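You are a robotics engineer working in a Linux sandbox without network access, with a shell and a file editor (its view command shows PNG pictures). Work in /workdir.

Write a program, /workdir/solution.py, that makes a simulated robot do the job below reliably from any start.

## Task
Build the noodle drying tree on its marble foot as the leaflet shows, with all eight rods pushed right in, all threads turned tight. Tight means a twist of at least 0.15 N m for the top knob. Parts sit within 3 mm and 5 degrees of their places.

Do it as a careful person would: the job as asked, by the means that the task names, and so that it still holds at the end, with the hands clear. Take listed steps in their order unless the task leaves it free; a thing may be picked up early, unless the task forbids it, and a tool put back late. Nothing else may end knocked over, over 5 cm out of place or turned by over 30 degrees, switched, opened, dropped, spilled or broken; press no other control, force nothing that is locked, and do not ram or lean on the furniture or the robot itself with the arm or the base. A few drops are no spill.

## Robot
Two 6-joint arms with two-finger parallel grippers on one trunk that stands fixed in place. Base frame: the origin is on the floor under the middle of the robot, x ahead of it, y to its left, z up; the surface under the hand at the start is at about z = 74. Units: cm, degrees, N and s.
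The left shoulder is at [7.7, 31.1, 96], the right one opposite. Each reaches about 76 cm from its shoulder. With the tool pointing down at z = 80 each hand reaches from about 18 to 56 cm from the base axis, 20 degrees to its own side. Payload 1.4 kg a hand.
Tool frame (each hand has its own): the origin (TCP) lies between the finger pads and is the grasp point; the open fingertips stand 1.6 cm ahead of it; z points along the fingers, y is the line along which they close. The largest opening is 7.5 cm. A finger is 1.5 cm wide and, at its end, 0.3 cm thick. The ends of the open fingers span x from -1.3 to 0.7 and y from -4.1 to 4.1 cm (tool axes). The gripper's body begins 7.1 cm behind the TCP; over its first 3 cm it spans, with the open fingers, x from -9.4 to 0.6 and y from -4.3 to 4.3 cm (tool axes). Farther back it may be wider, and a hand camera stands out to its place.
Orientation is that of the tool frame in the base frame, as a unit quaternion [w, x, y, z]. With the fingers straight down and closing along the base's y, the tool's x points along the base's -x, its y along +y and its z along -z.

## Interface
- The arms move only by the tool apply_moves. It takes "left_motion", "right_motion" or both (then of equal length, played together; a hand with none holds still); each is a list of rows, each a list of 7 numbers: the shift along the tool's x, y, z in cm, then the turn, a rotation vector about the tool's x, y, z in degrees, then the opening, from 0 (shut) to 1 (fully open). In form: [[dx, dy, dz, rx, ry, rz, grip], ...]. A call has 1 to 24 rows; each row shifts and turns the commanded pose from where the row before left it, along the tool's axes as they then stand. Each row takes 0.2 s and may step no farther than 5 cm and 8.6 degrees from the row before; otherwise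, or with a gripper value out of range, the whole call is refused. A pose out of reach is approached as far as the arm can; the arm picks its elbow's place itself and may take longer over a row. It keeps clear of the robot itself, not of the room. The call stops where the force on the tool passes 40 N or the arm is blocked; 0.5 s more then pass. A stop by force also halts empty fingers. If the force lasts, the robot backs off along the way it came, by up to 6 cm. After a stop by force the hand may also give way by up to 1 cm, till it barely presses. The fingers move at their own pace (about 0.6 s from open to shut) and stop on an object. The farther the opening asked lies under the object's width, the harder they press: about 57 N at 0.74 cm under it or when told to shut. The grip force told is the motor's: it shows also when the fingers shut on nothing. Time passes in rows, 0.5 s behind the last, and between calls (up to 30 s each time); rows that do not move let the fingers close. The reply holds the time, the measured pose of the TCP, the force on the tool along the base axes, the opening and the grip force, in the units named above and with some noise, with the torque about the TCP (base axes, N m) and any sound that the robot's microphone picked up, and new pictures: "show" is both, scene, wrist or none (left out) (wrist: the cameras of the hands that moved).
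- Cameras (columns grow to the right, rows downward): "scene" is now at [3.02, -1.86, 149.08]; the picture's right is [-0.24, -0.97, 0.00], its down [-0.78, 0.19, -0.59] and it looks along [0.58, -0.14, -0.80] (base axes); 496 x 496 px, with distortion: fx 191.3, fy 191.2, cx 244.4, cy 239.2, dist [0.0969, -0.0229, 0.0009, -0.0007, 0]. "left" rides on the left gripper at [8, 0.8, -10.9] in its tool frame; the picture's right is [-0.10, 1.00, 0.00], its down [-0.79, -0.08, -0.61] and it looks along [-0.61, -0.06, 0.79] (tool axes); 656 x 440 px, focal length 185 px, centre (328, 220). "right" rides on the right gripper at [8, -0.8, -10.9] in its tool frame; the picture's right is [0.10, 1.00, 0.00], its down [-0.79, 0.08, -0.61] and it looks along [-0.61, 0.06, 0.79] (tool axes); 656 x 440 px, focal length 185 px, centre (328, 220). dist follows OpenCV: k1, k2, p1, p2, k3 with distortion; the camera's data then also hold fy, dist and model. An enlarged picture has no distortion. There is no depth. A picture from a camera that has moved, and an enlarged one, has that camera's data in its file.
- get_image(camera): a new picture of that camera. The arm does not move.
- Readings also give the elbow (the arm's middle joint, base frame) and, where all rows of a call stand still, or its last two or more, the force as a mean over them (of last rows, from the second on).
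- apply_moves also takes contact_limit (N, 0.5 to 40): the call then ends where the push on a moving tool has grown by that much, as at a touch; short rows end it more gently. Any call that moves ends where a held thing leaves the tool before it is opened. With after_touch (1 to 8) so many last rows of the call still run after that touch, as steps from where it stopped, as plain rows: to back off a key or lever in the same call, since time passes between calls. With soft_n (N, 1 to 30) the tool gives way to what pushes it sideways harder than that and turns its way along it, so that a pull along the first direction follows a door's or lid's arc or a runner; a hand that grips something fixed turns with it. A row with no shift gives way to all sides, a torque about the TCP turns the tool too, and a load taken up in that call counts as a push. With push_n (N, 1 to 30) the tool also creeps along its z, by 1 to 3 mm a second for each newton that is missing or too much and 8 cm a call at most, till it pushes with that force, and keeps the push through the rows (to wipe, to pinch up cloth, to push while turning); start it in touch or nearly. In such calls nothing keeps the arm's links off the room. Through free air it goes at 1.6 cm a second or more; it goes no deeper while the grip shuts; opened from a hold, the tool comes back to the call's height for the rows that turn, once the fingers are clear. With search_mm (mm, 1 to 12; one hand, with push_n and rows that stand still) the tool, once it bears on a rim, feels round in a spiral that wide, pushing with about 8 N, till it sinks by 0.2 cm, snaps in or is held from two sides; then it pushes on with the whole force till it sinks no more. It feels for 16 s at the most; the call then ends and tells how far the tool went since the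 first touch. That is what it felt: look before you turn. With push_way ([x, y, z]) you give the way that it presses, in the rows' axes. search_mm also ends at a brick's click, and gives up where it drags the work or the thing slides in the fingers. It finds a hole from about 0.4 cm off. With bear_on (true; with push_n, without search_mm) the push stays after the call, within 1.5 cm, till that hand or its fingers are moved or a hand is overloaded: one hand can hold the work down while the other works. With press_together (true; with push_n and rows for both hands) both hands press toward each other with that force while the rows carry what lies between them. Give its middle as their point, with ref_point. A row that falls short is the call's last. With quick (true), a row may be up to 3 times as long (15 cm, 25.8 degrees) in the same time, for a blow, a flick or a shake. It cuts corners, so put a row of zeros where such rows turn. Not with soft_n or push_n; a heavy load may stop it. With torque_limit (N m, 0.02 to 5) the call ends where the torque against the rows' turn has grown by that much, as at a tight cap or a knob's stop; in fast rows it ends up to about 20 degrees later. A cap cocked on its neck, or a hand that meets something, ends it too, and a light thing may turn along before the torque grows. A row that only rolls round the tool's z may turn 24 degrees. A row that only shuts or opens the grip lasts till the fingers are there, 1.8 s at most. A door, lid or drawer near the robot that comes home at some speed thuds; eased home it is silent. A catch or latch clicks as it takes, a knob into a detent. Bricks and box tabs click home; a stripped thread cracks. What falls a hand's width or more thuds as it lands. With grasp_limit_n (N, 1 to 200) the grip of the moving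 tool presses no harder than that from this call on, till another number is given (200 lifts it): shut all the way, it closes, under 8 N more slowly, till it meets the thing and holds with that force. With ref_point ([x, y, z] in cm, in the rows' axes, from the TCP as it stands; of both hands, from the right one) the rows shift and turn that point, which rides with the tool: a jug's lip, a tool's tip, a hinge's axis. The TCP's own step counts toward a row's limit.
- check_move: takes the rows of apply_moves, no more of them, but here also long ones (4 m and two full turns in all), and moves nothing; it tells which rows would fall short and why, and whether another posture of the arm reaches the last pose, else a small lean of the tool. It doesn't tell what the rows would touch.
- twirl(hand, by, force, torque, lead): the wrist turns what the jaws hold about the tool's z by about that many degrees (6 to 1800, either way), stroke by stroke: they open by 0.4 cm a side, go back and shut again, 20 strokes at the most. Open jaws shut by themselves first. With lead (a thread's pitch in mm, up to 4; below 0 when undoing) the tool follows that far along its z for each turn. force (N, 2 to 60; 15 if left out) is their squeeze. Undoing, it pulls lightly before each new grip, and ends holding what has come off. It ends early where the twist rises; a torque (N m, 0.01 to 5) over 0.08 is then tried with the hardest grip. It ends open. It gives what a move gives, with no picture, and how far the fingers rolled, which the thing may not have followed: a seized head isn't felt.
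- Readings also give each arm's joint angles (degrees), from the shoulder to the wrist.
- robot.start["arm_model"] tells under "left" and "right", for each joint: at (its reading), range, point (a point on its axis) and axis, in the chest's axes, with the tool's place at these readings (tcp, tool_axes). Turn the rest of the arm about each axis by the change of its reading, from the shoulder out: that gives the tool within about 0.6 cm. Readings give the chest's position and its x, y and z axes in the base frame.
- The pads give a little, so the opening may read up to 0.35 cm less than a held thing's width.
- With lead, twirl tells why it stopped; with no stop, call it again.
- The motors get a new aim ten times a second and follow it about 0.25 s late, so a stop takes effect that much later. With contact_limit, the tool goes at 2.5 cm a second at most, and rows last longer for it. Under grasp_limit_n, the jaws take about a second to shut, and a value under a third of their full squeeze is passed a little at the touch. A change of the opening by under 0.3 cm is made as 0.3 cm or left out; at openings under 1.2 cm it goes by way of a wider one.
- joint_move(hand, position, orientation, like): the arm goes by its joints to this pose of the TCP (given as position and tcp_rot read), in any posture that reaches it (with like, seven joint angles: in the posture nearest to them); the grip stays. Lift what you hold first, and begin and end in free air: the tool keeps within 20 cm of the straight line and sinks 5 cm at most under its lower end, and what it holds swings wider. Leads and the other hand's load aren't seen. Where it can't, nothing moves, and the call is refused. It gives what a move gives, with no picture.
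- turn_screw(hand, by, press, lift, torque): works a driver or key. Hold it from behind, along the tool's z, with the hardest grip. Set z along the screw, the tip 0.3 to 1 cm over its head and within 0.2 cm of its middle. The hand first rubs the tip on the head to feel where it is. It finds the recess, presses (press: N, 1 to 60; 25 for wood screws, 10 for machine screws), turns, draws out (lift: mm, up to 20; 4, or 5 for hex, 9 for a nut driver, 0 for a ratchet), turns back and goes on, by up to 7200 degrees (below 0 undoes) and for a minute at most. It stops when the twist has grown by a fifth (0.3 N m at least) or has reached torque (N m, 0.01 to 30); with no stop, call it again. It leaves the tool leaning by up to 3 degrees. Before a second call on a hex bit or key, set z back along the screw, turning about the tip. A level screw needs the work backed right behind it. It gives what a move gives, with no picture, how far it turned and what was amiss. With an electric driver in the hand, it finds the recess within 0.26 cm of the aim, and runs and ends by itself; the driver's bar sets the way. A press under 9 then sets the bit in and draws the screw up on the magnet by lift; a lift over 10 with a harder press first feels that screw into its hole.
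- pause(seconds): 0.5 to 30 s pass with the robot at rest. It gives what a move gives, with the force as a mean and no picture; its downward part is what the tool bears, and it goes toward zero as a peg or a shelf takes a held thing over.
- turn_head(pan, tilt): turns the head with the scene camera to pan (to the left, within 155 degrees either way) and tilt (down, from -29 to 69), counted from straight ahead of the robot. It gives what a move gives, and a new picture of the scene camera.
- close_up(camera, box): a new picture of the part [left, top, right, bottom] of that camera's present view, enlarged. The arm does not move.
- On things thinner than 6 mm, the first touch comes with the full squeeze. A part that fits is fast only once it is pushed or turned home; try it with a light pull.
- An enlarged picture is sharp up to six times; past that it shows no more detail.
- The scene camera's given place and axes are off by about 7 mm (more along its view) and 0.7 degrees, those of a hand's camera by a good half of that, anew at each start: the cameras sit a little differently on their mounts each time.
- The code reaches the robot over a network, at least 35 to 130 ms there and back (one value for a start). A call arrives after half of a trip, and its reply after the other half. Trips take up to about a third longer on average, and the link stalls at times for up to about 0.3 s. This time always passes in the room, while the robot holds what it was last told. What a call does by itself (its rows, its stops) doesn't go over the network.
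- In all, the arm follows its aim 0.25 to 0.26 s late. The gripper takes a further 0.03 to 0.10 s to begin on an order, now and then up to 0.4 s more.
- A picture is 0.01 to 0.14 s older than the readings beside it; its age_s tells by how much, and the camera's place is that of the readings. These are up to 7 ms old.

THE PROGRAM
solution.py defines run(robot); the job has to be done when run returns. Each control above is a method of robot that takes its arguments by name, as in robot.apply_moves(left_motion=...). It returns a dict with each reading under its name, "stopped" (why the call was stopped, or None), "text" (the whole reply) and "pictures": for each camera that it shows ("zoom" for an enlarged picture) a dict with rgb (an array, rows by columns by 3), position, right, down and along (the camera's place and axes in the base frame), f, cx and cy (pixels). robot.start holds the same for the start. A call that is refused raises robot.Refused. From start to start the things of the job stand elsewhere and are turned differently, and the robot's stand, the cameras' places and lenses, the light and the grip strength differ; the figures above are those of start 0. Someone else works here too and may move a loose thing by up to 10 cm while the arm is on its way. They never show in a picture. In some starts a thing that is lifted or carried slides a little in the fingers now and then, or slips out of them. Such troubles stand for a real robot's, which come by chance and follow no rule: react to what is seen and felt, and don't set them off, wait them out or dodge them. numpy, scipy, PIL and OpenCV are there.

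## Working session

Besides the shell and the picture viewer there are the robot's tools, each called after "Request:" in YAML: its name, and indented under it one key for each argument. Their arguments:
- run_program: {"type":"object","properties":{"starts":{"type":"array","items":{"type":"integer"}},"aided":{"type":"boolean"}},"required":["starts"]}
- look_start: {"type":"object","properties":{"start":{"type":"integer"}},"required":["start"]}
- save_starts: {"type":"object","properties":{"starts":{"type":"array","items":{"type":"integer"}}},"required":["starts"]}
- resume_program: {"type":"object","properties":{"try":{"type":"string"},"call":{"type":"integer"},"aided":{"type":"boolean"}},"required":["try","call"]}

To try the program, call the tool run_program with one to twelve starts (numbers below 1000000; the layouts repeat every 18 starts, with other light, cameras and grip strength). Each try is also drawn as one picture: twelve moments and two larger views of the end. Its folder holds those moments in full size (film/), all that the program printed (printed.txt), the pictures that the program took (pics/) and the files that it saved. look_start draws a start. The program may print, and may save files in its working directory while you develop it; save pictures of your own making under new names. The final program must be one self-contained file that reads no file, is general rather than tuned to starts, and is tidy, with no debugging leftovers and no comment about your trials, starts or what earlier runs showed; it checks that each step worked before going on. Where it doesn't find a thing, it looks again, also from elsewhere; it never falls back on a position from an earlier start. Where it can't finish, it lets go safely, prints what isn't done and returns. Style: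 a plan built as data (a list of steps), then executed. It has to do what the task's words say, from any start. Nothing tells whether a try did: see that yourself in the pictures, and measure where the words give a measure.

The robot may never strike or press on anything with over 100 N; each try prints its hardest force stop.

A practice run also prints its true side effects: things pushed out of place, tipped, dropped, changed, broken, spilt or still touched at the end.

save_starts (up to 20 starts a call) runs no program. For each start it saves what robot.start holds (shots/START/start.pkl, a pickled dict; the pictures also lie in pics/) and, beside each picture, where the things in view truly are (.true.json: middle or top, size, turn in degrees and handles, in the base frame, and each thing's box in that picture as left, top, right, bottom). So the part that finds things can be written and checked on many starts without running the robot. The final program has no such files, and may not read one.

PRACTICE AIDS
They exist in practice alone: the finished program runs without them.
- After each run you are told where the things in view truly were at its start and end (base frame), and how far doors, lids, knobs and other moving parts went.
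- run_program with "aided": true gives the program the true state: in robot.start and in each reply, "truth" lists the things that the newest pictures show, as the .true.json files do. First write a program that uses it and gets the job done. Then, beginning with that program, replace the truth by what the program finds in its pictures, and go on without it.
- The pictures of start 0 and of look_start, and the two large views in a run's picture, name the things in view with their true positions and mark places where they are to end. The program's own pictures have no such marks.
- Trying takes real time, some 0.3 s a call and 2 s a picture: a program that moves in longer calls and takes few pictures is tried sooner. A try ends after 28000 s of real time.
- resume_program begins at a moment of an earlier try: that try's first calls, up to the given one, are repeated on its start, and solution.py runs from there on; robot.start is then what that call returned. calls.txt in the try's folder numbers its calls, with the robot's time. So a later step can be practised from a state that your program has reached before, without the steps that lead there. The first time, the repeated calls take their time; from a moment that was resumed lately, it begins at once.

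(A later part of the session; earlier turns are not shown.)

```bash
cd /workdir; cat src/d_kin.py src/e_belief.py src/f_plan.py
```

```text
# ---------------------------------------------------------------- the arms' kinematics

SIDE = {'left': 1, 'right': -1}
UPPER_ARM, FOREARM, WRIST, HAND = 26.4, (24.5, 6.0), 7.4, (16.63, 4.4)
JOINT_LOW = np.array([-148, -88, 2, -88, 2, -118.0])
JOINT_HIGH = np.array([173, 118, 175, 88, 178, 118.0])
TOOL_AXES = np.array([[0, 0, 1], [0, 1, 0], [-1, 0, 0.0]])
DOWN = np.diag([-1.0, 1.0, -1.0])


def arm_base(hand):
    return np.array([6.0, 30.0 * SIDE[hand], 96.0])


def joint_axes(hand):
    side = SIDE[hand]
    return np.array([-side * Z, Y, Y, Y, side * Z, -side * X])


@functools.cache
def joint_terms(hand):
    """Each joint's transform, as the terms that go with 1, the angle's sine and its versine."""
    terms = np.zeros((3, 6, 4, 4))
    places = [arm_base(hand), (2, 0, 0), (0, 0, UPPER_ARM), (FOREARM[0], 0, FOREARM[1]), WRIST * X, 0 * X]
    for k, (place, axis) in enumerate(zip(places, joint_axes(hand))):
        cross = np.cross(np.eye(3), axis)
        terms[0, k], terms[1, k, :3, :3], terms[2, k, :3, :3] = pose(place), cross, cross @ cross
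    return terms


def links(hand, q):
    """The frames after each of the six joints, and the tool's; q may hold rows of postures."""
    angles = np.radians(q - np.array([0, 0, 90, 0, 90, 0]))[..., None, None]
    fixed, sine, versine = joint_terms(hand)
    steps = np.moveaxis(fixed + np.sin(angles) * sine + (1 - np.cos(angles)) * versine, -3, 0)
    return list(itertools.accumulate([*steps, pose((HAND[0], 0, -HAND[1]), TOOL_AXES)], np.matmul))


def joints_for(hand, T):
    """Joint angles that put the tool at T; beyond the arm's length the elbow's goes negative."""
    side = SIDE[hand]
    wrist = apply(T, (-HAND[1], 0, -HAND[0])) - arm_base(hand)
    swing = heading(wrist)
    axes = rot(-swing * Z) @ T[:3, :3] @ TOOL_AXES.T
    pitch = wrap(np.degrees(np.arctan2(-axes[2, 0], axes[0, 0])) - 45) + 45
    yaw = np.degrees(np.arcsin(np.clip(axes[1, 0], -1, 1)))
    roll = np.degrees(np.arctan2(-axes[1, 2], axes[1, 1]))
    out = np.hypot(wrist[0], wrist[1]) - 2 - WRIST * np.cos(np.radians(pitch))
    up = wrist[2] + WRIST * np.sin(np.radians(pitch))
    span, fore = np.hypot(out, up), np.hypot(*FOREARM)
    bend = np.arccos(np.clip((span ** 2 - UPPER_ARM ** 2 - fore ** 2) / (2 * UPPER_ARM * fore), -1, 1))
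    shoulder = np.degrees(np.arctan2(out, up) - np.arctan2(fore * np.sin(bend),
                                                           UPPER_ARM + fore * np.cos(bend)))
    elbow = np.degrees(bend + np.arctan2(FOREARM[1], FOREARM[0]))
    elbow -= 20 * max(0.0, span - UPPER_ARM - fore)
    return np.array([-side * swing, shoulder, elbow, pitch - shoulder - elbow + 90,
                     90 + side * yaw, -side * roll])


def slack(q):
    """Degrees that the joints have to spare; elbow and wrist are to stay bent."""
    return float(min((q - JOINT_LOW).min(), (JOINT_HIGH - q).min(), (q[2] - 28) / 2,
                     q[4] - 12, 168 - q[4]))


def aimed(p, bearing=0.0, pitch=0.0, roll=0.0):
    """Tool pose at p: fingers down, raised by pitch toward the bearing, then rolled."""
    return pose(p, rot(Z * bearing) @ rot(-Y * pitch) @ DOWN @ rot(Z * roll))


def jacobian(hand, q, point):
    """Motion of a point that rides with the tool, in metres and radians, per radian of each joint."""
    frames = np.array(links(hand, q)[:6])
    axes = np.einsum('kij,kj->ki', frames[:, :3, :3], joint_axes(hand))
    return np.hstack([np.cross(axes, point - frames[:, :3, 3]) / 100, axes]).T
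# ---------------------------------------------------------------- what is known, and how well

LINK_MASSES = [(1, (0, 0, 13), 1.3), (2, (12, 0, 4), 1.0), (3, (4, 0, 2), 0.45),
               (4, (2, 0, 0), 0.4), (5, (8, 0, -1), 0.8)]
# An arm's errors: six joint offsets, the sag of four joints, and a nudge that holds only nearby.
ZEROS, SAG, LOCAL = slice(0, 6), slice(6, 10), slice(10, 16)
ARM_DOUBT = np.r_[0.6, 1.0, 1.2, 2.5, 2.0, 3.0, 0.05, 0.1, 0.3, 0.3, [0.06] * 3, [0.2] * 3]
USUAL_SAG = (0.05, 0.15, 0.45, 0.45)


def mount(hand):
    """Where a hand's camera is meant to sit in the tool frame."""
    side = SIDE[hand]
    return frame((8, 0.8 * side, -10.9), (-0.6085, -0.0596 * side, 0.791), (-0.0975 * side, 0.995, 0))


def gravity_torques(hand, q):
    frames = np.array(links(hand, q)[:6])
    axes = np.einsum('kij,kj->ki', frames[:, :3, :3], joint_axes(hand))
    torques = np.zeros(6)
    for link, centre, mass in LINK_MASSES:
        levers = apply(frames[link], centre) - frames[:link + 1, :3, 3]
        torques[:link + 1] += (np.cross(levers, -0.0981 * mass * Z) * axes[:link + 1]).sum(axis=1)
    return torques


def lever(arm):
    """Turns a nudge about one point into the same nudge about a point that far away."""
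    matrix = np.eye(6)
    matrix[:3, 3:] = np.radians(np.cross(np.eye(3), arm).T)
    return matrix


class Belief:
    """A Kalman filter over the arms' errors and the poses of cameras and things.

    Each pose is kept relative to a parent: the room, the head, a hand or another thing.
    """

    def __init__(self):
        self.values, self.slots, self.parents, self.cov = {}, {}, {}, np.zeros((0, 0))
        self.motors, self.head = {}, np.eye(4)
        for hand in SIDE:
            self.put(hand, np.r_[np.zeros(6), USUAL_SAG, np.zeros(6)], np.diag(ARM_DOUBT ** 2))
            self.put(hand + ' camera', mount(hand), doubt(0.35, 0.3), hand)
        self.put('scene camera', np.eye(4), doubt((0.5, 0.5, 0.9), 0.5), 'head')

    def __getitem__(self, name):
        """The pose of something in the room."""
        if name is None or name == 'head':
            return self.head if name else np.eye(4)
        if name in SIDE:
            return nudged(links(name, self.joints(name))[-1], self.values[name][LOCAL])
        return self[self.parents[name]] @ self.values[name]

    def joint_errors(self, hand, q):
        errors = self.values[hand]
        return errors[ZEROS] + np.r_[0, errors[SAG], 0] * gravity_torques(hand, q)

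    def joints(self, hand):
        return self.motors[hand] + self.joint_errors(hand, self.motors[hand])

    def motors_for(self, hand, T):
        """What the motors read when the tool truly is at T."""
        q = joints_for(hand, nudged(T, -self.values[hand][LOCAL]))
        return q - self.joint_errors(hand, q - self.joint_errors(hand, q))

    def moved(self, hand, motors):
        """Take in new motor readings; the farther the arm went, the less its local error holds."""
        kept = np.exp(-norm(motors - self.motors.get(hand, motors)) / 60)
        self.motors[hand] = motors
        local = np.arange(len(self.cov))[self.slots[hand]][LOCAL]
        self.values[hand][LOCAL] *= kept
        self.cov[local] *= kept
        self.cov[:, local] *= kept
        self.cov[local, local] += (1 - kept ** 2) * ARM_DOUBT[LOCAL] ** 2

    def put(self, name, value, cov, parent=None):
        """Enter something anew, unrelated to all else."""
        if name not in self.slots:
            self.slots[name] = slice(len(self.cov), len(self.cov) + len(cov))
            self.cov = np.pad(self.cov, (0, len(cov)))
        slot = self.slots[name]
        self.cov[slot], self.cov[:, slot] = 0, 0
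        self.values[name], self.parents[name], self.cov[slot, slot] = value, parent, cov

    def loosen(self, name, cov):
        """Allow for a thing having moved; cov is given in the room's axes."""
        slot, back = self.slots[name], twice(self[self.parents[name]]).T
        self.cov[slot, slot] += back @ cov @ back.T

    def rates(self, name, point):
        """The nudge about a point that something undergoes for a unit of each unknown."""
        rates = np.zeros((6, len(self.cov)))
        while name in self.slots:
            carry = lever(point - self[name][:3, 3])
            if name in SIDE:
                joints = jacobian(name, self.joints(name), point)
                joints[:3] *= np.radians(100)
                sag = (joints * gravity_torques(name, self.motors[name]))[:, 1:5]
                rates[:, self.slots[name]] = np.hstack([joints, sag, carry])
            else:
                rates[:, self.slots[name]] = carry @ twice(self[self.parents[name]])
            name = self.parents[name]
        return rates

    def between(self, name, other):
        point = self[name][:3, 3]
        return self.rates(name, point) - self.rates(other, point)

    def doubt(self, name, other=None):
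        """Covariance of where something is in relation to something else."""
        rates = self.between(name, other)
        return rates @ self.cov @ rates.T + doubt(0.002, 0.01)

    def attach(self, name, parent):
        """From now on a thing goes with a new parent."""
        change = np.eye(len(self.cov))
        change[self.slots[name]] = twice(self[parent]).T @ self.between(name, parent)
        self.cov = change @ self.cov @ change.T
        self.values[name], self.parents[name] = inv(self[parent]) @ self[name], parent

    def relate(self, name, other, T, information, noise=0.0):
        """Take in that something is at T, supposing that the other is where it is believed to be."""
        rates, miss = self.between(name, other), offset(T, self[name])
        shared = self.cov @ rates.T
        gain = shared @ information @ np.linalg.inv(np.eye(6) + (rates @ shared + noise) @ information)
        step = gain @ miss
        self.cov -= gain @ shared.T
        self.cov = (self.cov + self.cov.T) / 2
        for key, value in self.values.items():
            part = step[self.slots[key]]
            self.values[key] = nudged(value, part) if value.ndim == 2 else value + part
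# ---------------------------------------------------------------- room for the arms

ARM_SOLIDS = [(1, block((-4.5, 4.5), (-5.5, 5.5), (0, 31))), (2, block((-4, 28), (-4.5, 4.5), (0.5, 10.5))),
              (3, block((-4, 11), (-4.5, 4.5), (-4, 7.5)))]
CAMERA_SOLIDS = [block((6.6, 10), (-2.2, 2.2), (-14, -10.6)), block((-2, 7), (-1.4, 1.4), (-13, -11.8))]


def surface_points(solids, spacing=1.0):
    """Points along the lines between each solid's corners."""
    points = []
    for solid in solids:
        for a, b in itertools.combinations(solid.points, 2):
            points.append(np.linspace(a, b, 2 + int(norm(b - a) / spacing)))
    points = np.vstack(points)
    return points[np.unique((points / (0.7 * spacing)).round(), axis=0, return_index=True)[1]]


def grid(xs, ys, zs):
    return np.stack(np.meshgrid(xs, ys, zs), axis=-1).reshape(-1, 3)


TRUNK = np.vstack([grid([16.0], np.arange(-41, 42, 1.5), [86.0, 88.0, 90.0]),
                   grid(np.arange(-6, 16, 2.0), np.r_[-41, np.arange(-20, 21, 2.5), 41], [90.0]),
                   grid([4.0], [-3.0, 0, 3.0], np.arange(90, 150, 2.0))])


@functools.cache
def part_points(kind):
    return surface_points(SHAPES[kind].solids, 1.5 if kind == 'foot' else 0.6)


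@dataclass
class Room:
    """What an arm has to keep clear of: points, and slabs given as (pose of the top, half sizes)."""
    points: np.ndarray
    slabs: list

    def height(self, points):
        """For each row of points, how far the nearest is from the table and the slabs."""
        least = points[..., 2] - TABLE
        for top, halves in self.slabs:
            local = apply(inv(top), points)
            beside = (np.abs(local[..., :2]) - halves).max(axis=-1)
            least = np.minimum(least, np.maximum(local[..., 2], beside))
        return least.min(axis=-1)


class Body:
    """An arm with its hand at one opening and what it holds, as convex pieces.

    The fingers' distances count so many times as much as those of the rest.
    """

    def __init__(self, hand, gap, load=None, fingers=1.0):
        *tips, palm, wrist = gripper_shape(round(gap, 1)).solids
        if load is not None:
            kind, grip = load
            tips.append(Convex(apply(grip, SHAPES[kind].corners())))
        self.hand = hand
        self.groups = [(6, tips, fingers), (6, [palm, wrist] + CAMERA_SOLIDS, 1.0)]
        self.groups += [(link, [solid], 1.0) for link, solid in ARM_SOLIDS]
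        self.corners = [np.vstack([solid.points for solid in solids]) for _, solids, _ in self.groups]

    def clearances(self, postures, room, enough=4.0):
        frames, least = links(self.hand, np.asarray(postures)), np.full(len(postures), enough)
        for (link, solids, weight), corners in zip(self.groups, self.corners):
            axes, places = frames[link][:, :3, :3], frames[link][:, :3, 3]
            if link == 6:
                world = corners @ axes.transpose(0, 2, 1) + places[:, None]
                least = np.minimum(least, weight * room.height(world))
            low, high = corners.min(axis=0), corners.max(axis=0)
            middles, radius = axes @ (low + high) / 2 + places, norm(high - low) / 2 + enough
            points = room.points[within(room.points, middles.min(axis=0), middles.max(axis=0), radius)]
            rows, columns = np.nonzero(cdist(middles, points) < radius)
            local = np.einsum('ki,kij->kj', points[columns] - places[rows], axes[rows])
            for solid in solids:
                near = within(local, solid.low, solid.high, enough / weight)
                np.minimum.at(least, rows[near], weight * solid.distance(local[near]))
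        return least

    def clearance(self, q, room):
        return float(self.clearances([q], room)[0])

    def points(self, q):
        frames = links(self.hand, q)
        return np.vstack([apply(frames[link], surface_points(solids, 2.0)) for link, solids, _ in self.groups])


def within(points, low, high, margin):
    return np.all((points > low - margin) & (points < high + margin), axis=1)


def joint_steps(a, b, degrees):
    travel = np.abs(b - a) @ (1.6, 1.4, 1.2, 0.8, 0.7, 0.5)
    return np.linspace(a, b, 2 + int(travel / degrees))[1:]


def route(body, start, goal, room):
    """Corners of a free way in joint space, as wide of everything as may be; or None."""
    ends = np.array([start, goal])
    at_ends = body.clearances(ends, room) - 0.15

    def free(margin, a, b):
        postures = joint_steps(a, b, 2.5)
        needed = np.minimum((at_ends + 0.02 * margin * cdist(postures, ends, 'cityblock')).min(axis=1), margin)
        return all((body.clearances(postures[k::4], room, margin) >= needed[k::4]).all()
                   for k in (3, 1, 0, 2) if k < len(postures))

    for margin, tries in ((2.5, 250), (1.6, 500), (0.9, 1500)):
        way = grown_way(body.hand, start, goal, functools.partial(free, margin), tries)
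        if way is not None:
            return straightened(way, functools.partial(free, margin))
    return None


def grown_way(hand, start, goal, free, tries):
    """Grow trees of free steps from both ends till they meet; lifts and retreats are tried first."""
    if free(start, goal):
        return [start, goal]
    rng = np.random.default_rng(1)
    low = np.maximum(np.minimum(start, goal) - (25, 35, 35, 45, 45, 60), JOINT_LOW + (6, 6, 20, 6, 12, 6))
    high = np.minimum(np.maximum(start, goal) + (25, 15, 25, 35, 45, 60), JOINT_HIGH - (6, 6, 8, 6, 12, 6))
    trees = [[[start]], [[goal]]]
    for k in range(tries):
        own, other = trees[k % 2], trees[1 - k % 2]
        if k < 8 or k % 6 < 2:
            branch = own[rng.integers(len(own))]
            T = links(hand, branch[-1])[-1]
            away = rng.uniform(0, 8) * Z - rng.uniform(0, 6) * T[:3, 2] + rng.normal(0, min(k / 10, 3), 3)
            q = np.clip(joints_for(hand, pose(away) @ T), low, high)
        else:
            target = rng.uniform(low, high)
            branch = min(own, key=lambda way: norm(way[-1] - target))
            q = branch[-1] + (target - branch[-1]) * min(1, rng.uniform(8, 45) / norm(target - branch[-1]))
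        if free(branch[-1], q):
            own.append(branch + [q])
            meeting = min(other, key=lambda way: norm(way[-1] - q))
            if free(q, meeting[-1]):
                way = own[-1] + meeting[::-1]
                return way[::-1] if k % 2 else way
    return None


def straightened(way, free):
    for _ in range(3):
        way = [way[0]] + [q for a, b in zip(way, way[1:]) for q in ((a + b) / 2, b)]
        kept, k = [way[0]], 0
        while k < len(way) - 1:
            k = next(j for j in range(len(way) - 1, k, -1) if j == k + 1 or free(way[k], way[j]))
            kept.append(way[k])
        way = kept
    return way
```

```bash
cd /workdir; cat src/g_arm.py src/h_cell.py src/i_hold.py src/i_watch.py
```

```text
# ---------------------------------------------------------------- moving an arm

BASE_PLAY = 0.1
STIFFNESS = np.array([80, 80, 80, 10, 10, 10.0])
FRICTION = np.array([0.07, 0.33, 0.14, 0.15, 0.17, 0.27])


class Trouble(Exception):
    """A step did not work out."""


class Lost(Trouble):
    """A part is not where it was believed to be."""

    def __init__(self, name, text):
        super().__init__(text)
        self.name = name


class Arm:
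    """One arm, moved by true tool poses; it makes up for its joints' friction and give."""

    def __init__(self, cell, hand):
        self.cell, self.hand, self.belief = cell, hand, cell.belief
        self.camera = hand + ' camera'
        self.opening, self.play, self.held = 1.0, 0.0, None
        self.drift, self.bias = np.zeros(6), np.zeros(6)
        self.motors = self.command = None

    def read(self, reply):
        w, *xyz = reply[self.hand + '_tcp_rot']
        self.reading = pose(reply[self.hand + '_position'], Rotation.from_quat([*xyz, w]).as_matrix())
        self.gap = reply[self.hand + '_finger_gap']
        motors = joints_for(self.hand, self.reading)
        if self.command is None:
            self.command = self.reading
        else:
            self.play = float(np.clip(self.play - (motors - self.motors)[0], -BASE_PLAY, BASE_PLAY))
        self.motors = motors
        self.belief.moved(self.hand, motors + np.eye(6)[0] * self.play)

    @property
    def tool(self):
        return self.belief[self.hand]

    @property
    def joints(self):
        return joints_for(self.hand, self.tool)

    @property
    def grip(self):
        """Where the held thing is in the tool frame."""
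        return self.belief.values[self.held]

    def body(self):
        load = (kind_of(self.held), self.grip) if self.held else None
        return Body(self.hand, max(self.gap, self.opening * OPEN), load)

    def spare(self, T):
        """Degrees that the motors have to spare with the tool truly at T."""
        return slack(joints_for(self.hand, T) - self.belief.values[self.hand][ZEROS] - (0, 0.5, 0.6, 0.3, 0, 0))

    def give(self, T, load, point):
        """How far the joints give way when the tool exerts a force and a torque at a point."""
        rates = jacobian(self.hand, joints_for(self.hand, T), apply(T, point))
        return np.degrees(rates.T @ np.r_[load, 0, 0, 0][:6] / STIFFNESS)

    def load(self, point=(0, 0, 0)):
        """The force and torque that the tool exerts, told by how far the joints have given way."""
        lag = joints_for(self.hand, self.command) - self.motors - self.bias - FRICTION * self.drift
        rates = jacobian(self.hand, self.joints, apply(self.tool, point))
        return np.linalg.lstsq(rates.T, STIFFNESS * np.radians(lag), rcond=None)[0]

    def commands(self, poses, load=(0, 0, 0), point=(0, 0, 0)):
        """The commands under which the tool goes through these poses while it exerts a load."""
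        commands, last = [], self.belief.motors[self.hand]
        for T in poses:
            q = self.belief.motors_for(self.hand, T)
            self.drift, last = np.clip(self.drift + (q - last) / 0.12, -1, 1), q
            lead = self.bias + (FRICTION + np.eye(6)[0] * BASE_PLAY) * self.drift
            commands.append(links(self.hand, q + lead + self.give(T, load, point))[-1])
        return commands

    def rows(self, commands, step=3.5, degrees=8.0):
        """Rows that lead the command through these poses, on straight lines between them."""
        rows = []
        for goal in commands:
            d = offset(goal, self.command)
            count = int(max(norm(d[:3]) / step, norm(d[3:]) / degrees)) + 1
            marks = [nudged(self.command, d * k / count) for k in range(count + 1)]
            for a, b in zip(marks, marks[1:]):
                D = inv(a) @ b
                rows.append([*map(float, D[:3, 3]), *map(float, rotvec(D)), self.opening])
            self.command = goal
        return rows

    def drive(self, commands, step=3.5, degrees=8.0, **options):
        rows = self.rows(commands, step, degrees)
        for k in range(0, len(rows), 24):
            reply = self.cell.call('apply_moves', **{self.hand + '_motion': rows[k:k + 24]}, **options)
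            if reply['stopped']:
                self.command, self.bias = self.reading, np.zeros(6)
                break
        if self.held and self.gap < HOLDING[kind_of(self.held)].width - 0.6:
            name, self.held = self.held, None
            self.belief.attach(name, None)
            raise Lost(name, f'the {name} slipped out of the fingers')
        return reply

    def move(self, *poses, load=(0, 0, 0), point=(0, 0, 0), **options):
        return self.drive(self.commands(poses, load, point), **options)

    def glide(self, T, step=1.5, **options):
        """Go to T on a straight line."""
        start, d = self.tool, offset(T, self.tool)
        count = int(max(norm(d[:3]) / step, norm(d[3:]) / 6)) + 1
        return self.move(*(nudged(start, d * (k + 1) / count) for k in range(count)), **options)

    def learn(self, T):
        """In free air, what a move to T fell short by is added to the next ones."""
        short = self.belief.motors_for(self.hand, T) - self.belief.motors[self.hand]
        self.bias = np.clip(self.bias + 0.4 * short, -2, 2)

    def settle(self, T, point=(0, 0, 0), within=0.1, tries=4):
        """In free air, bring a point of the tool to where T puts it."""
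        for _ in range(tries):
            d = offset(T @ pose(point), self.tool @ pose(point))
            if norm(d[:3]) < within and norm(d[3:]) < 0.4 + 3 * within:
                break
            self.glide(T)
            self.learn(T)

    def set_gap(self, gap, **options):
        self.opening = float(np.clip(gap / OPEN, 0, 1))
        return self.drive([self.command], **options)

    def travel(self, T, ignore=()):
        """Go to T on a way that keeps clear of everything known."""
        way = route(self.body(), self.joints, joints_for(self.hand, T), self.cell.room(self, ignore))
        if way is None:
            raise Trouble(f'no free way for the {self.hand} arm')
        poses = [self.tool]
        for a, b in zip(way, way[1:]):
            fine = [links(self.hand, q)[-1] for q in joint_steps(a, b, 1.0)]
            for this, following in zip(fine, fine[1:] + [None]):
                d = offset(following, poses[-1]) if following is not None else np.full(6, np.inf)
                if norm(d[:3]) > 3.3 or norm(d[3:]) > 7.5:
                    poses.append(this)
        reply = self.move(*poses[1:], step=4.5, degrees=8.5)
        if reply['stopped'] or norm(offset(T, self.tool)[:3]) > 2.5:
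            raise Trouble(f'the {self.hand} arm was held up: {reply["stopped"]}')
        self.learn(T)
# ---------------------------------------------------------------- the robot and its cameras

def stated_camera(picture):
    return frame(picture['position'], picture['along'], np.array(picture['right'], float))


class Cell:
    """The robot together with what it knows of the things around it."""

    def __init__(self, robot):
        self.robot, self.belief = robot, Belief()
        self.arms = {hand: Arm(self, hand) for hand in SIDE}
        self.things, self.slabs, self.furniture = [], [], TRUNK
        self.lenses = {name + ' camera': picture for name, picture in robot.start['pictures'].items()}
        self.belief.head = stated_camera(self.lenses['scene camera'])
        for arm in self.arms.values():
            arm.read(robot.start)

    def call(self, control, **arguments):
        reply = getattr(self.robot, control)(**arguments)
        if 'left_position' in reply:
            for arm in self.arms.values():
                arm.read(reply)
        return reply

    def other(self, arm):
        return next(a for a in self.arms.values() if a is not arm)

    def enter(self, name, T, cov, parent=None):
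        """Enter a thing at T in the room; cov tells its doubt in relation to its parent."""
        if name not in self.things:
            self.things.append(name)
        back = inv(self.belief[parent])
        self.belief.put(name, back @ T, twice(back) @ cov @ twice(back).T, parent)

    def room(self, arm, ignore=()):
        """All that an arm may run into."""
        other = self.other(arm)
        points = [self.furniture] + ([] if other.hand in ignore else [other.body().points(other.joints)])
        points += [apply(self.belief[name], part_points(kind_of(name))) for name in self.things
                   if name not in (*ignore, arm.held, other.held)]
        foot = [(self.belief['foot'], (7.5, 7.5))] if 'foot' in self.things and 'foot' not in ignore else []
        return Room(np.vstack(points), self.slabs + foot)

    def screens(self, camera, skip=()):
        """What may hide a thing from a camera, and by how much to widen it."""
        screens = [(shape_of(name), self.belief[name], 0.08) for name in self.things if name not in skip]
        for arm in self.arms.values():
            if arm.hand not in skip:
                screens.append((gripper_shape(round(arm.gap, 1)), arm.tool, 0.12 if arm.camera == camera else 0.4))
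        return screens

    def snap(self, camera, points, margin=1.0):
        """An enlarged picture that takes in these points and a margin around them."""
        lens = self.lenses[camera]
        view = View(lens, self.belief[camera])
        pixels = view.project(points)
        if 'dist' in lens:
            k1, k2 = lens['dist'][:2]
            r2 = np.minimum((((pixels - view.centre) / view.f) ** 2).sum(axis=1, keepdims=True), 2.5)
            pixels = view.centre + (pixels - view.centre) * (1 + k1 * r2 + k2 * r2 ** 2)
        border = margin * view.f / np.linalg.norm(points - view.camera[:3, 3], axis=1).min()
        low = np.clip(pixels.min(axis=0) - border, 0, view.size)
        high = np.clip(pixels.max(axis=0) + border, 0, view.size)
        half = view.size * np.clip(((high - low) / view.size).max(), 1 / 6, 1) / 2
        middle = np.clip((low + high) / 2, half, view.size - half)
        box = [int(round(v)) for v in (*(middle - half), *(middle + half))]
        picture = self.call('close_up', camera=camera.split()[0], box=box)['pictures']['zoom']
        return View(picture, view.camera, camera)

    def measure(self, view, name, least=0.4):
        """Fit a thing in a picture just taken and, if it is there, take that in."""
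        prior, cov = self.belief[name], 2 * self.belief.doubt(name, view.name) + doubt(0.02, 0.1)
        view.camera, view.screens = self.belief[view.name] @ view.bend, self.screens(view.name, [name])
        fit = locate(view, shape_of(name), prior, cov)
        self.note(view, name, fit, prior)
        if fit.support < least or fit.count < 12:
            return False
        noise = self.sight_noise(view, name, fit.pose)
        self.belief.relate(name, view.name, unbiased(fit, prior, cov).pose, fit.information, noise)
        return True

    @staticmethod
    def sight_noise(view, name, T):
        """What a fit can be off by because the drawn shape is not quite the real one."""
        seen = apply(T, view.visible(shape_of(name), T)[0])
        middle, size = seen.mean(axis=0), norm(np.ptp(seen, axis=0))
        sight = middle - view.camera[:3, 3]
        carry = lever(T[:3, 3] - middle)
        noise = doubt((0.012, 0.012, 0.012 + 0.04 * norm(sight) / size), 0.05 + 1.2 / size, frame(middle, sight))
        return carry @ noise @ carry.T

    def look(self, camera, *names, points=None, margin=1.5):
        """Take one picture of some things, or of these points of them; tell which were there."""
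        if points is None:
            points = np.vstack([apply(self.belief[name], shape_of(name).corners()) for name in names])
        view = self.snap(camera, points, margin)
        return [name for name in names if self.measure(view, name)]

    def calibrate_hand(self, arm):
        """Find how a hand's camera sits on its mount from where the open fingers show."""
        tips = np.array([(0.6, y, z) for y in (-5.5, 5.5) for z in (-3.5, 1.6)])
        view, tool = self.snap(arm.camera, apply(arm.tool, tips)), arm.tool
        cov = self.belief.doubt(arm.hand, arm.camera)
        fit = locate(view, gripper_shape(round(arm.gap, 1)), tool, cov)
        if fit.support > 0.6:
            noise = doubt((0.04, 0.01, 0.06), 0.3, tool)
            self.belief.relate(arm.hand, arm.camera, unbiased(fit, tool, cov).pose, fit.information, noise)
        return fit.support > 0.6

    def note(self, view, name, fit, prior):
        pass
# ---------------------------------------------------------------- ways to hold a part

@dataclass
class Holding:
    """How a kind of part may be held: lean from its axis, height on it, depth short of the TCP."""
    width: float
    leans: tuple
    heights: tuple
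    depths: tuple
    turns: int = 4
    length: float = 0.0    # given where either end may be up

    def grasps(self):
        """Tool poses in the part's frame, each with a cost; the first of each list is liked best."""
        for lean, height, depth in itertools.product(self.leans, self.heights, self.depths):
            cost = abs(lean - self.leans[0]) / 60 + abs(height - self.heights[0]) / 8
            cost += abs(depth - self.depths[0]) / 2
            yield cost, shift(z=height) @ aimed((0, 0, 0), 0, lean) @ shift(z=-depth)

    def twins(self, flips=True):
        """The moves that leave the part looking the same."""
        twins = [turn(Z, 360 * k / self.turns) for k in range(self.turns)]
        if self.length and flips:
            twins += [S @ shift(z=self.length) @ turn(Y, 180) for S in twins]
        return twins


UPRIGHT_LEANS = (35, 25, 15, 45, 55, 65, 80, 95, 110)
HOLDING = {
    'stick': Holding(1.0, (65, 58, 75, 85, 95, 105), (8, 7, 9.5, 11), (0.7, 1.0)),
    'post': Holding(2.4, (65, 58, 75, 85, 95, 105), (9, 8, 10.5, 12, 13.5), (0.7, 1.0)),
    'dark hub': Holding(6.0, UPRIGHT_LEANS[:5], (1.7,), (0.2, 0.6, 1.0)),
    'red hub': Holding(6.0, UPRIGHT_LEANS[:5], (1.7,), (0.2, 0.6, 1.0)),
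    'spacer': Holding(2.6, UPRIGHT_LEANS, (2.0,), (0.2, 0.6, 1.0), length=SPACER_HEIGHT),
    'knob': Holding(3.25, UPRIGHT_LEANS, (2.1,), (0.0, 0.4, 0.8), turns=24),
    'rod': Holding(1.0, (70, 55, 85, 100, 115, 125), (9, 11, 7), (0.7,), turns=24, length=ROD_LENGTH),
}
HOVER = 5.0


def gap_for(name):
    return min(OPEN, HOLDING[kind_of(name)].width + 2.0)


def unease(arm, body, room, poses, limit=np.inf):
    """What it costs to have the tool at all these poses; infinite where that can't be."""
    cost = 2.5 * np.exp(-(min(arm.spare(T) for T in poses) - 2) / 7)
    if cost > min(2.5, limit):
        return np.inf
    clearance = body.clearances([joints_for(arm.hand, T) for T in poses], room).min()
    return cost + 2.5 * np.exp(-(clearance - 0.5) / 0.7) if clearance > 0.5 else np.inf


def cheapest(arm, body, room, choices, limit=np.inf):
    """Of (cost, tool poses, label) choices, the one that costs least, as (cost, label)."""
    best = (limit, None)
    for cost, poses, label in sorted(choices, key=lambda c: c[0] - arm.spare(c[1][0]) / 100):
        if cost < best[0]:
            total = cost + unease(arm, body, room, poses, best[0] - cost)
            if total < best[0]:
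                best = (total, label)
    return best if best[1] is not None else (np.inf, None)


def ways_to_take(name, place, grasp):
    """The choices for taking a part that lies at some place with a grasp or one of its twins."""
    for S in HOLDING[kind_of(name)].twins():
        T = place @ S @ grasp
        if T[2, 2] < 0.1 and abs(T[2, 1]) < 0.35:
            yield 2 * abs(T[2, 1]), [T, shift(z=HOVER) @ T], S


def ways_to_fit(name, seat, stroke, grasp):
    """The choices for fitting a part so held into its seat, and for drawing the hand back."""
    for S in HOLDING[kind_of(name)].twins(flips=False):
        T = seat @ S @ grasp
        yield 0.0, [seat @ shift(z=stroke + 2.5) @ S @ grasp, T, T @ shift(z=-3)], S


def choose_grasp(cell, arm, name, seat, stroke):
    """The grasp that best suits both taking a part and fitting it, as (cost, twin, grasp)."""
    body = Body(arm.hand, gap_for(name), fingers=2.5)
    other = cell.other(arm).hand
    there, gone = cell.room(arm, [other]), cell.room(arm, [other, name])
    best = (np.inf, None, None)
    for cost, grasp in sorted(HOLDING[kind_of(name)].grasps(), key=lambda g: g[0]):
        taking, twin = cheapest(arm, body, there, ways_to_take(name, cell.belief[name], grasp), best[0] - cost)
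        if twin is not None:
            cost += taking
            cost += cheapest(arm, body, gone, ways_to_fit(name, seat, stroke, grasp), best[0] - cost)[0]
            if cost < best[0]:
                best = (cost, twin, grasp)
    return best
# ---------------------------------------------------------------- looking with a free hand

def rest_pose(hand):
    bearing = 65 * SIDE[hand]
    return aimed(arm_base(hand) + level(bearing) * 29 + 2 * Z, bearing, 15)


def rest(arm):
    if norm(offset(rest_pose(arm.hand), arm.tool)[:3]) > 3:
        arm.travel(rest_pose(arm.hand))


def vantages(arm, point, distances):
    """Tool poses from which the hand's camera has the point in view, clear of the fingers."""
    camera, bearing = mount(arm.hand)[:3, 3], heading(point - arm_base(arm.hand))
    for distance, pitch, swing, aside in itertools.product(
            distances, range(0, 91, 15), range(-75, 76, 15), (0, -28, 28)):
        ahead = camera + distance * rot(X * aside) @ rot(Y * -14) @ Z
        yield aimed(point, bearing + swing, pitch) @ pose(-ahead)


def watch(cell, arm, points, dislike, skip=(), distances=(24, 31), stay=0.3):
    """Bring a free hand to where its camera sees the points; dislike prices a line of sight."""
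    middle, screens = points.mean(axis=0), cell.screens(None, [*skip, arm.hand])
    body, room, choices = arm.body(), cell.room(arm), []
    for k, T in enumerate([arm.tool, *vantages(arm, middle, distances)]):
        if arm.spare(T) > 3:
            eye = View(cell.lenses[arm.camera], T @ cell.belief.values[arm.camera])
            if eye.inside(eye.project(points), 25).all():
                sight = middle - eye.camera[:3, 3]
                cost = dislike(unit(sight)) + norm(sight) / 25 + 2.5 * np.exp(-(arm.spare(T) - 2) / 7)
                choices.append((cost - stay * (k == 0), k, T, eye.camera[:3, 3]))
    best = (np.inf, None, None)
    for cost, k, T, eye in sorted(choices, key=lambda c: c[:2]):
        if cost < best[0] and body.clearance(joints_for(arm.hand, T), room) > (2.5 if k else 1.5):
            hidden = np.zeros(len(points), bool)
            for shape, place, grow in screens + [(gripper_shape(round(arm.gap, 1)), T, 0.1)]:
                hidden |= shape.hides(place, points, eye, grow + 0.3)
            best = min(best, (cost + 3 * hidden.mean(), k, T), key=lambda c: c[0])
    if best[1]:
        arm.travel(best[2])
    return best[1] is not None


def across(*directions):
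    """Prices a line of sight by how little it runs across the given directions."""
    return lambda sight: sum(2 * (sight @ unit(d)) ** 2 for d in directions)


def along(direction):
    return lambda sight: 3 * (1 - sight @ unit(direction))
```

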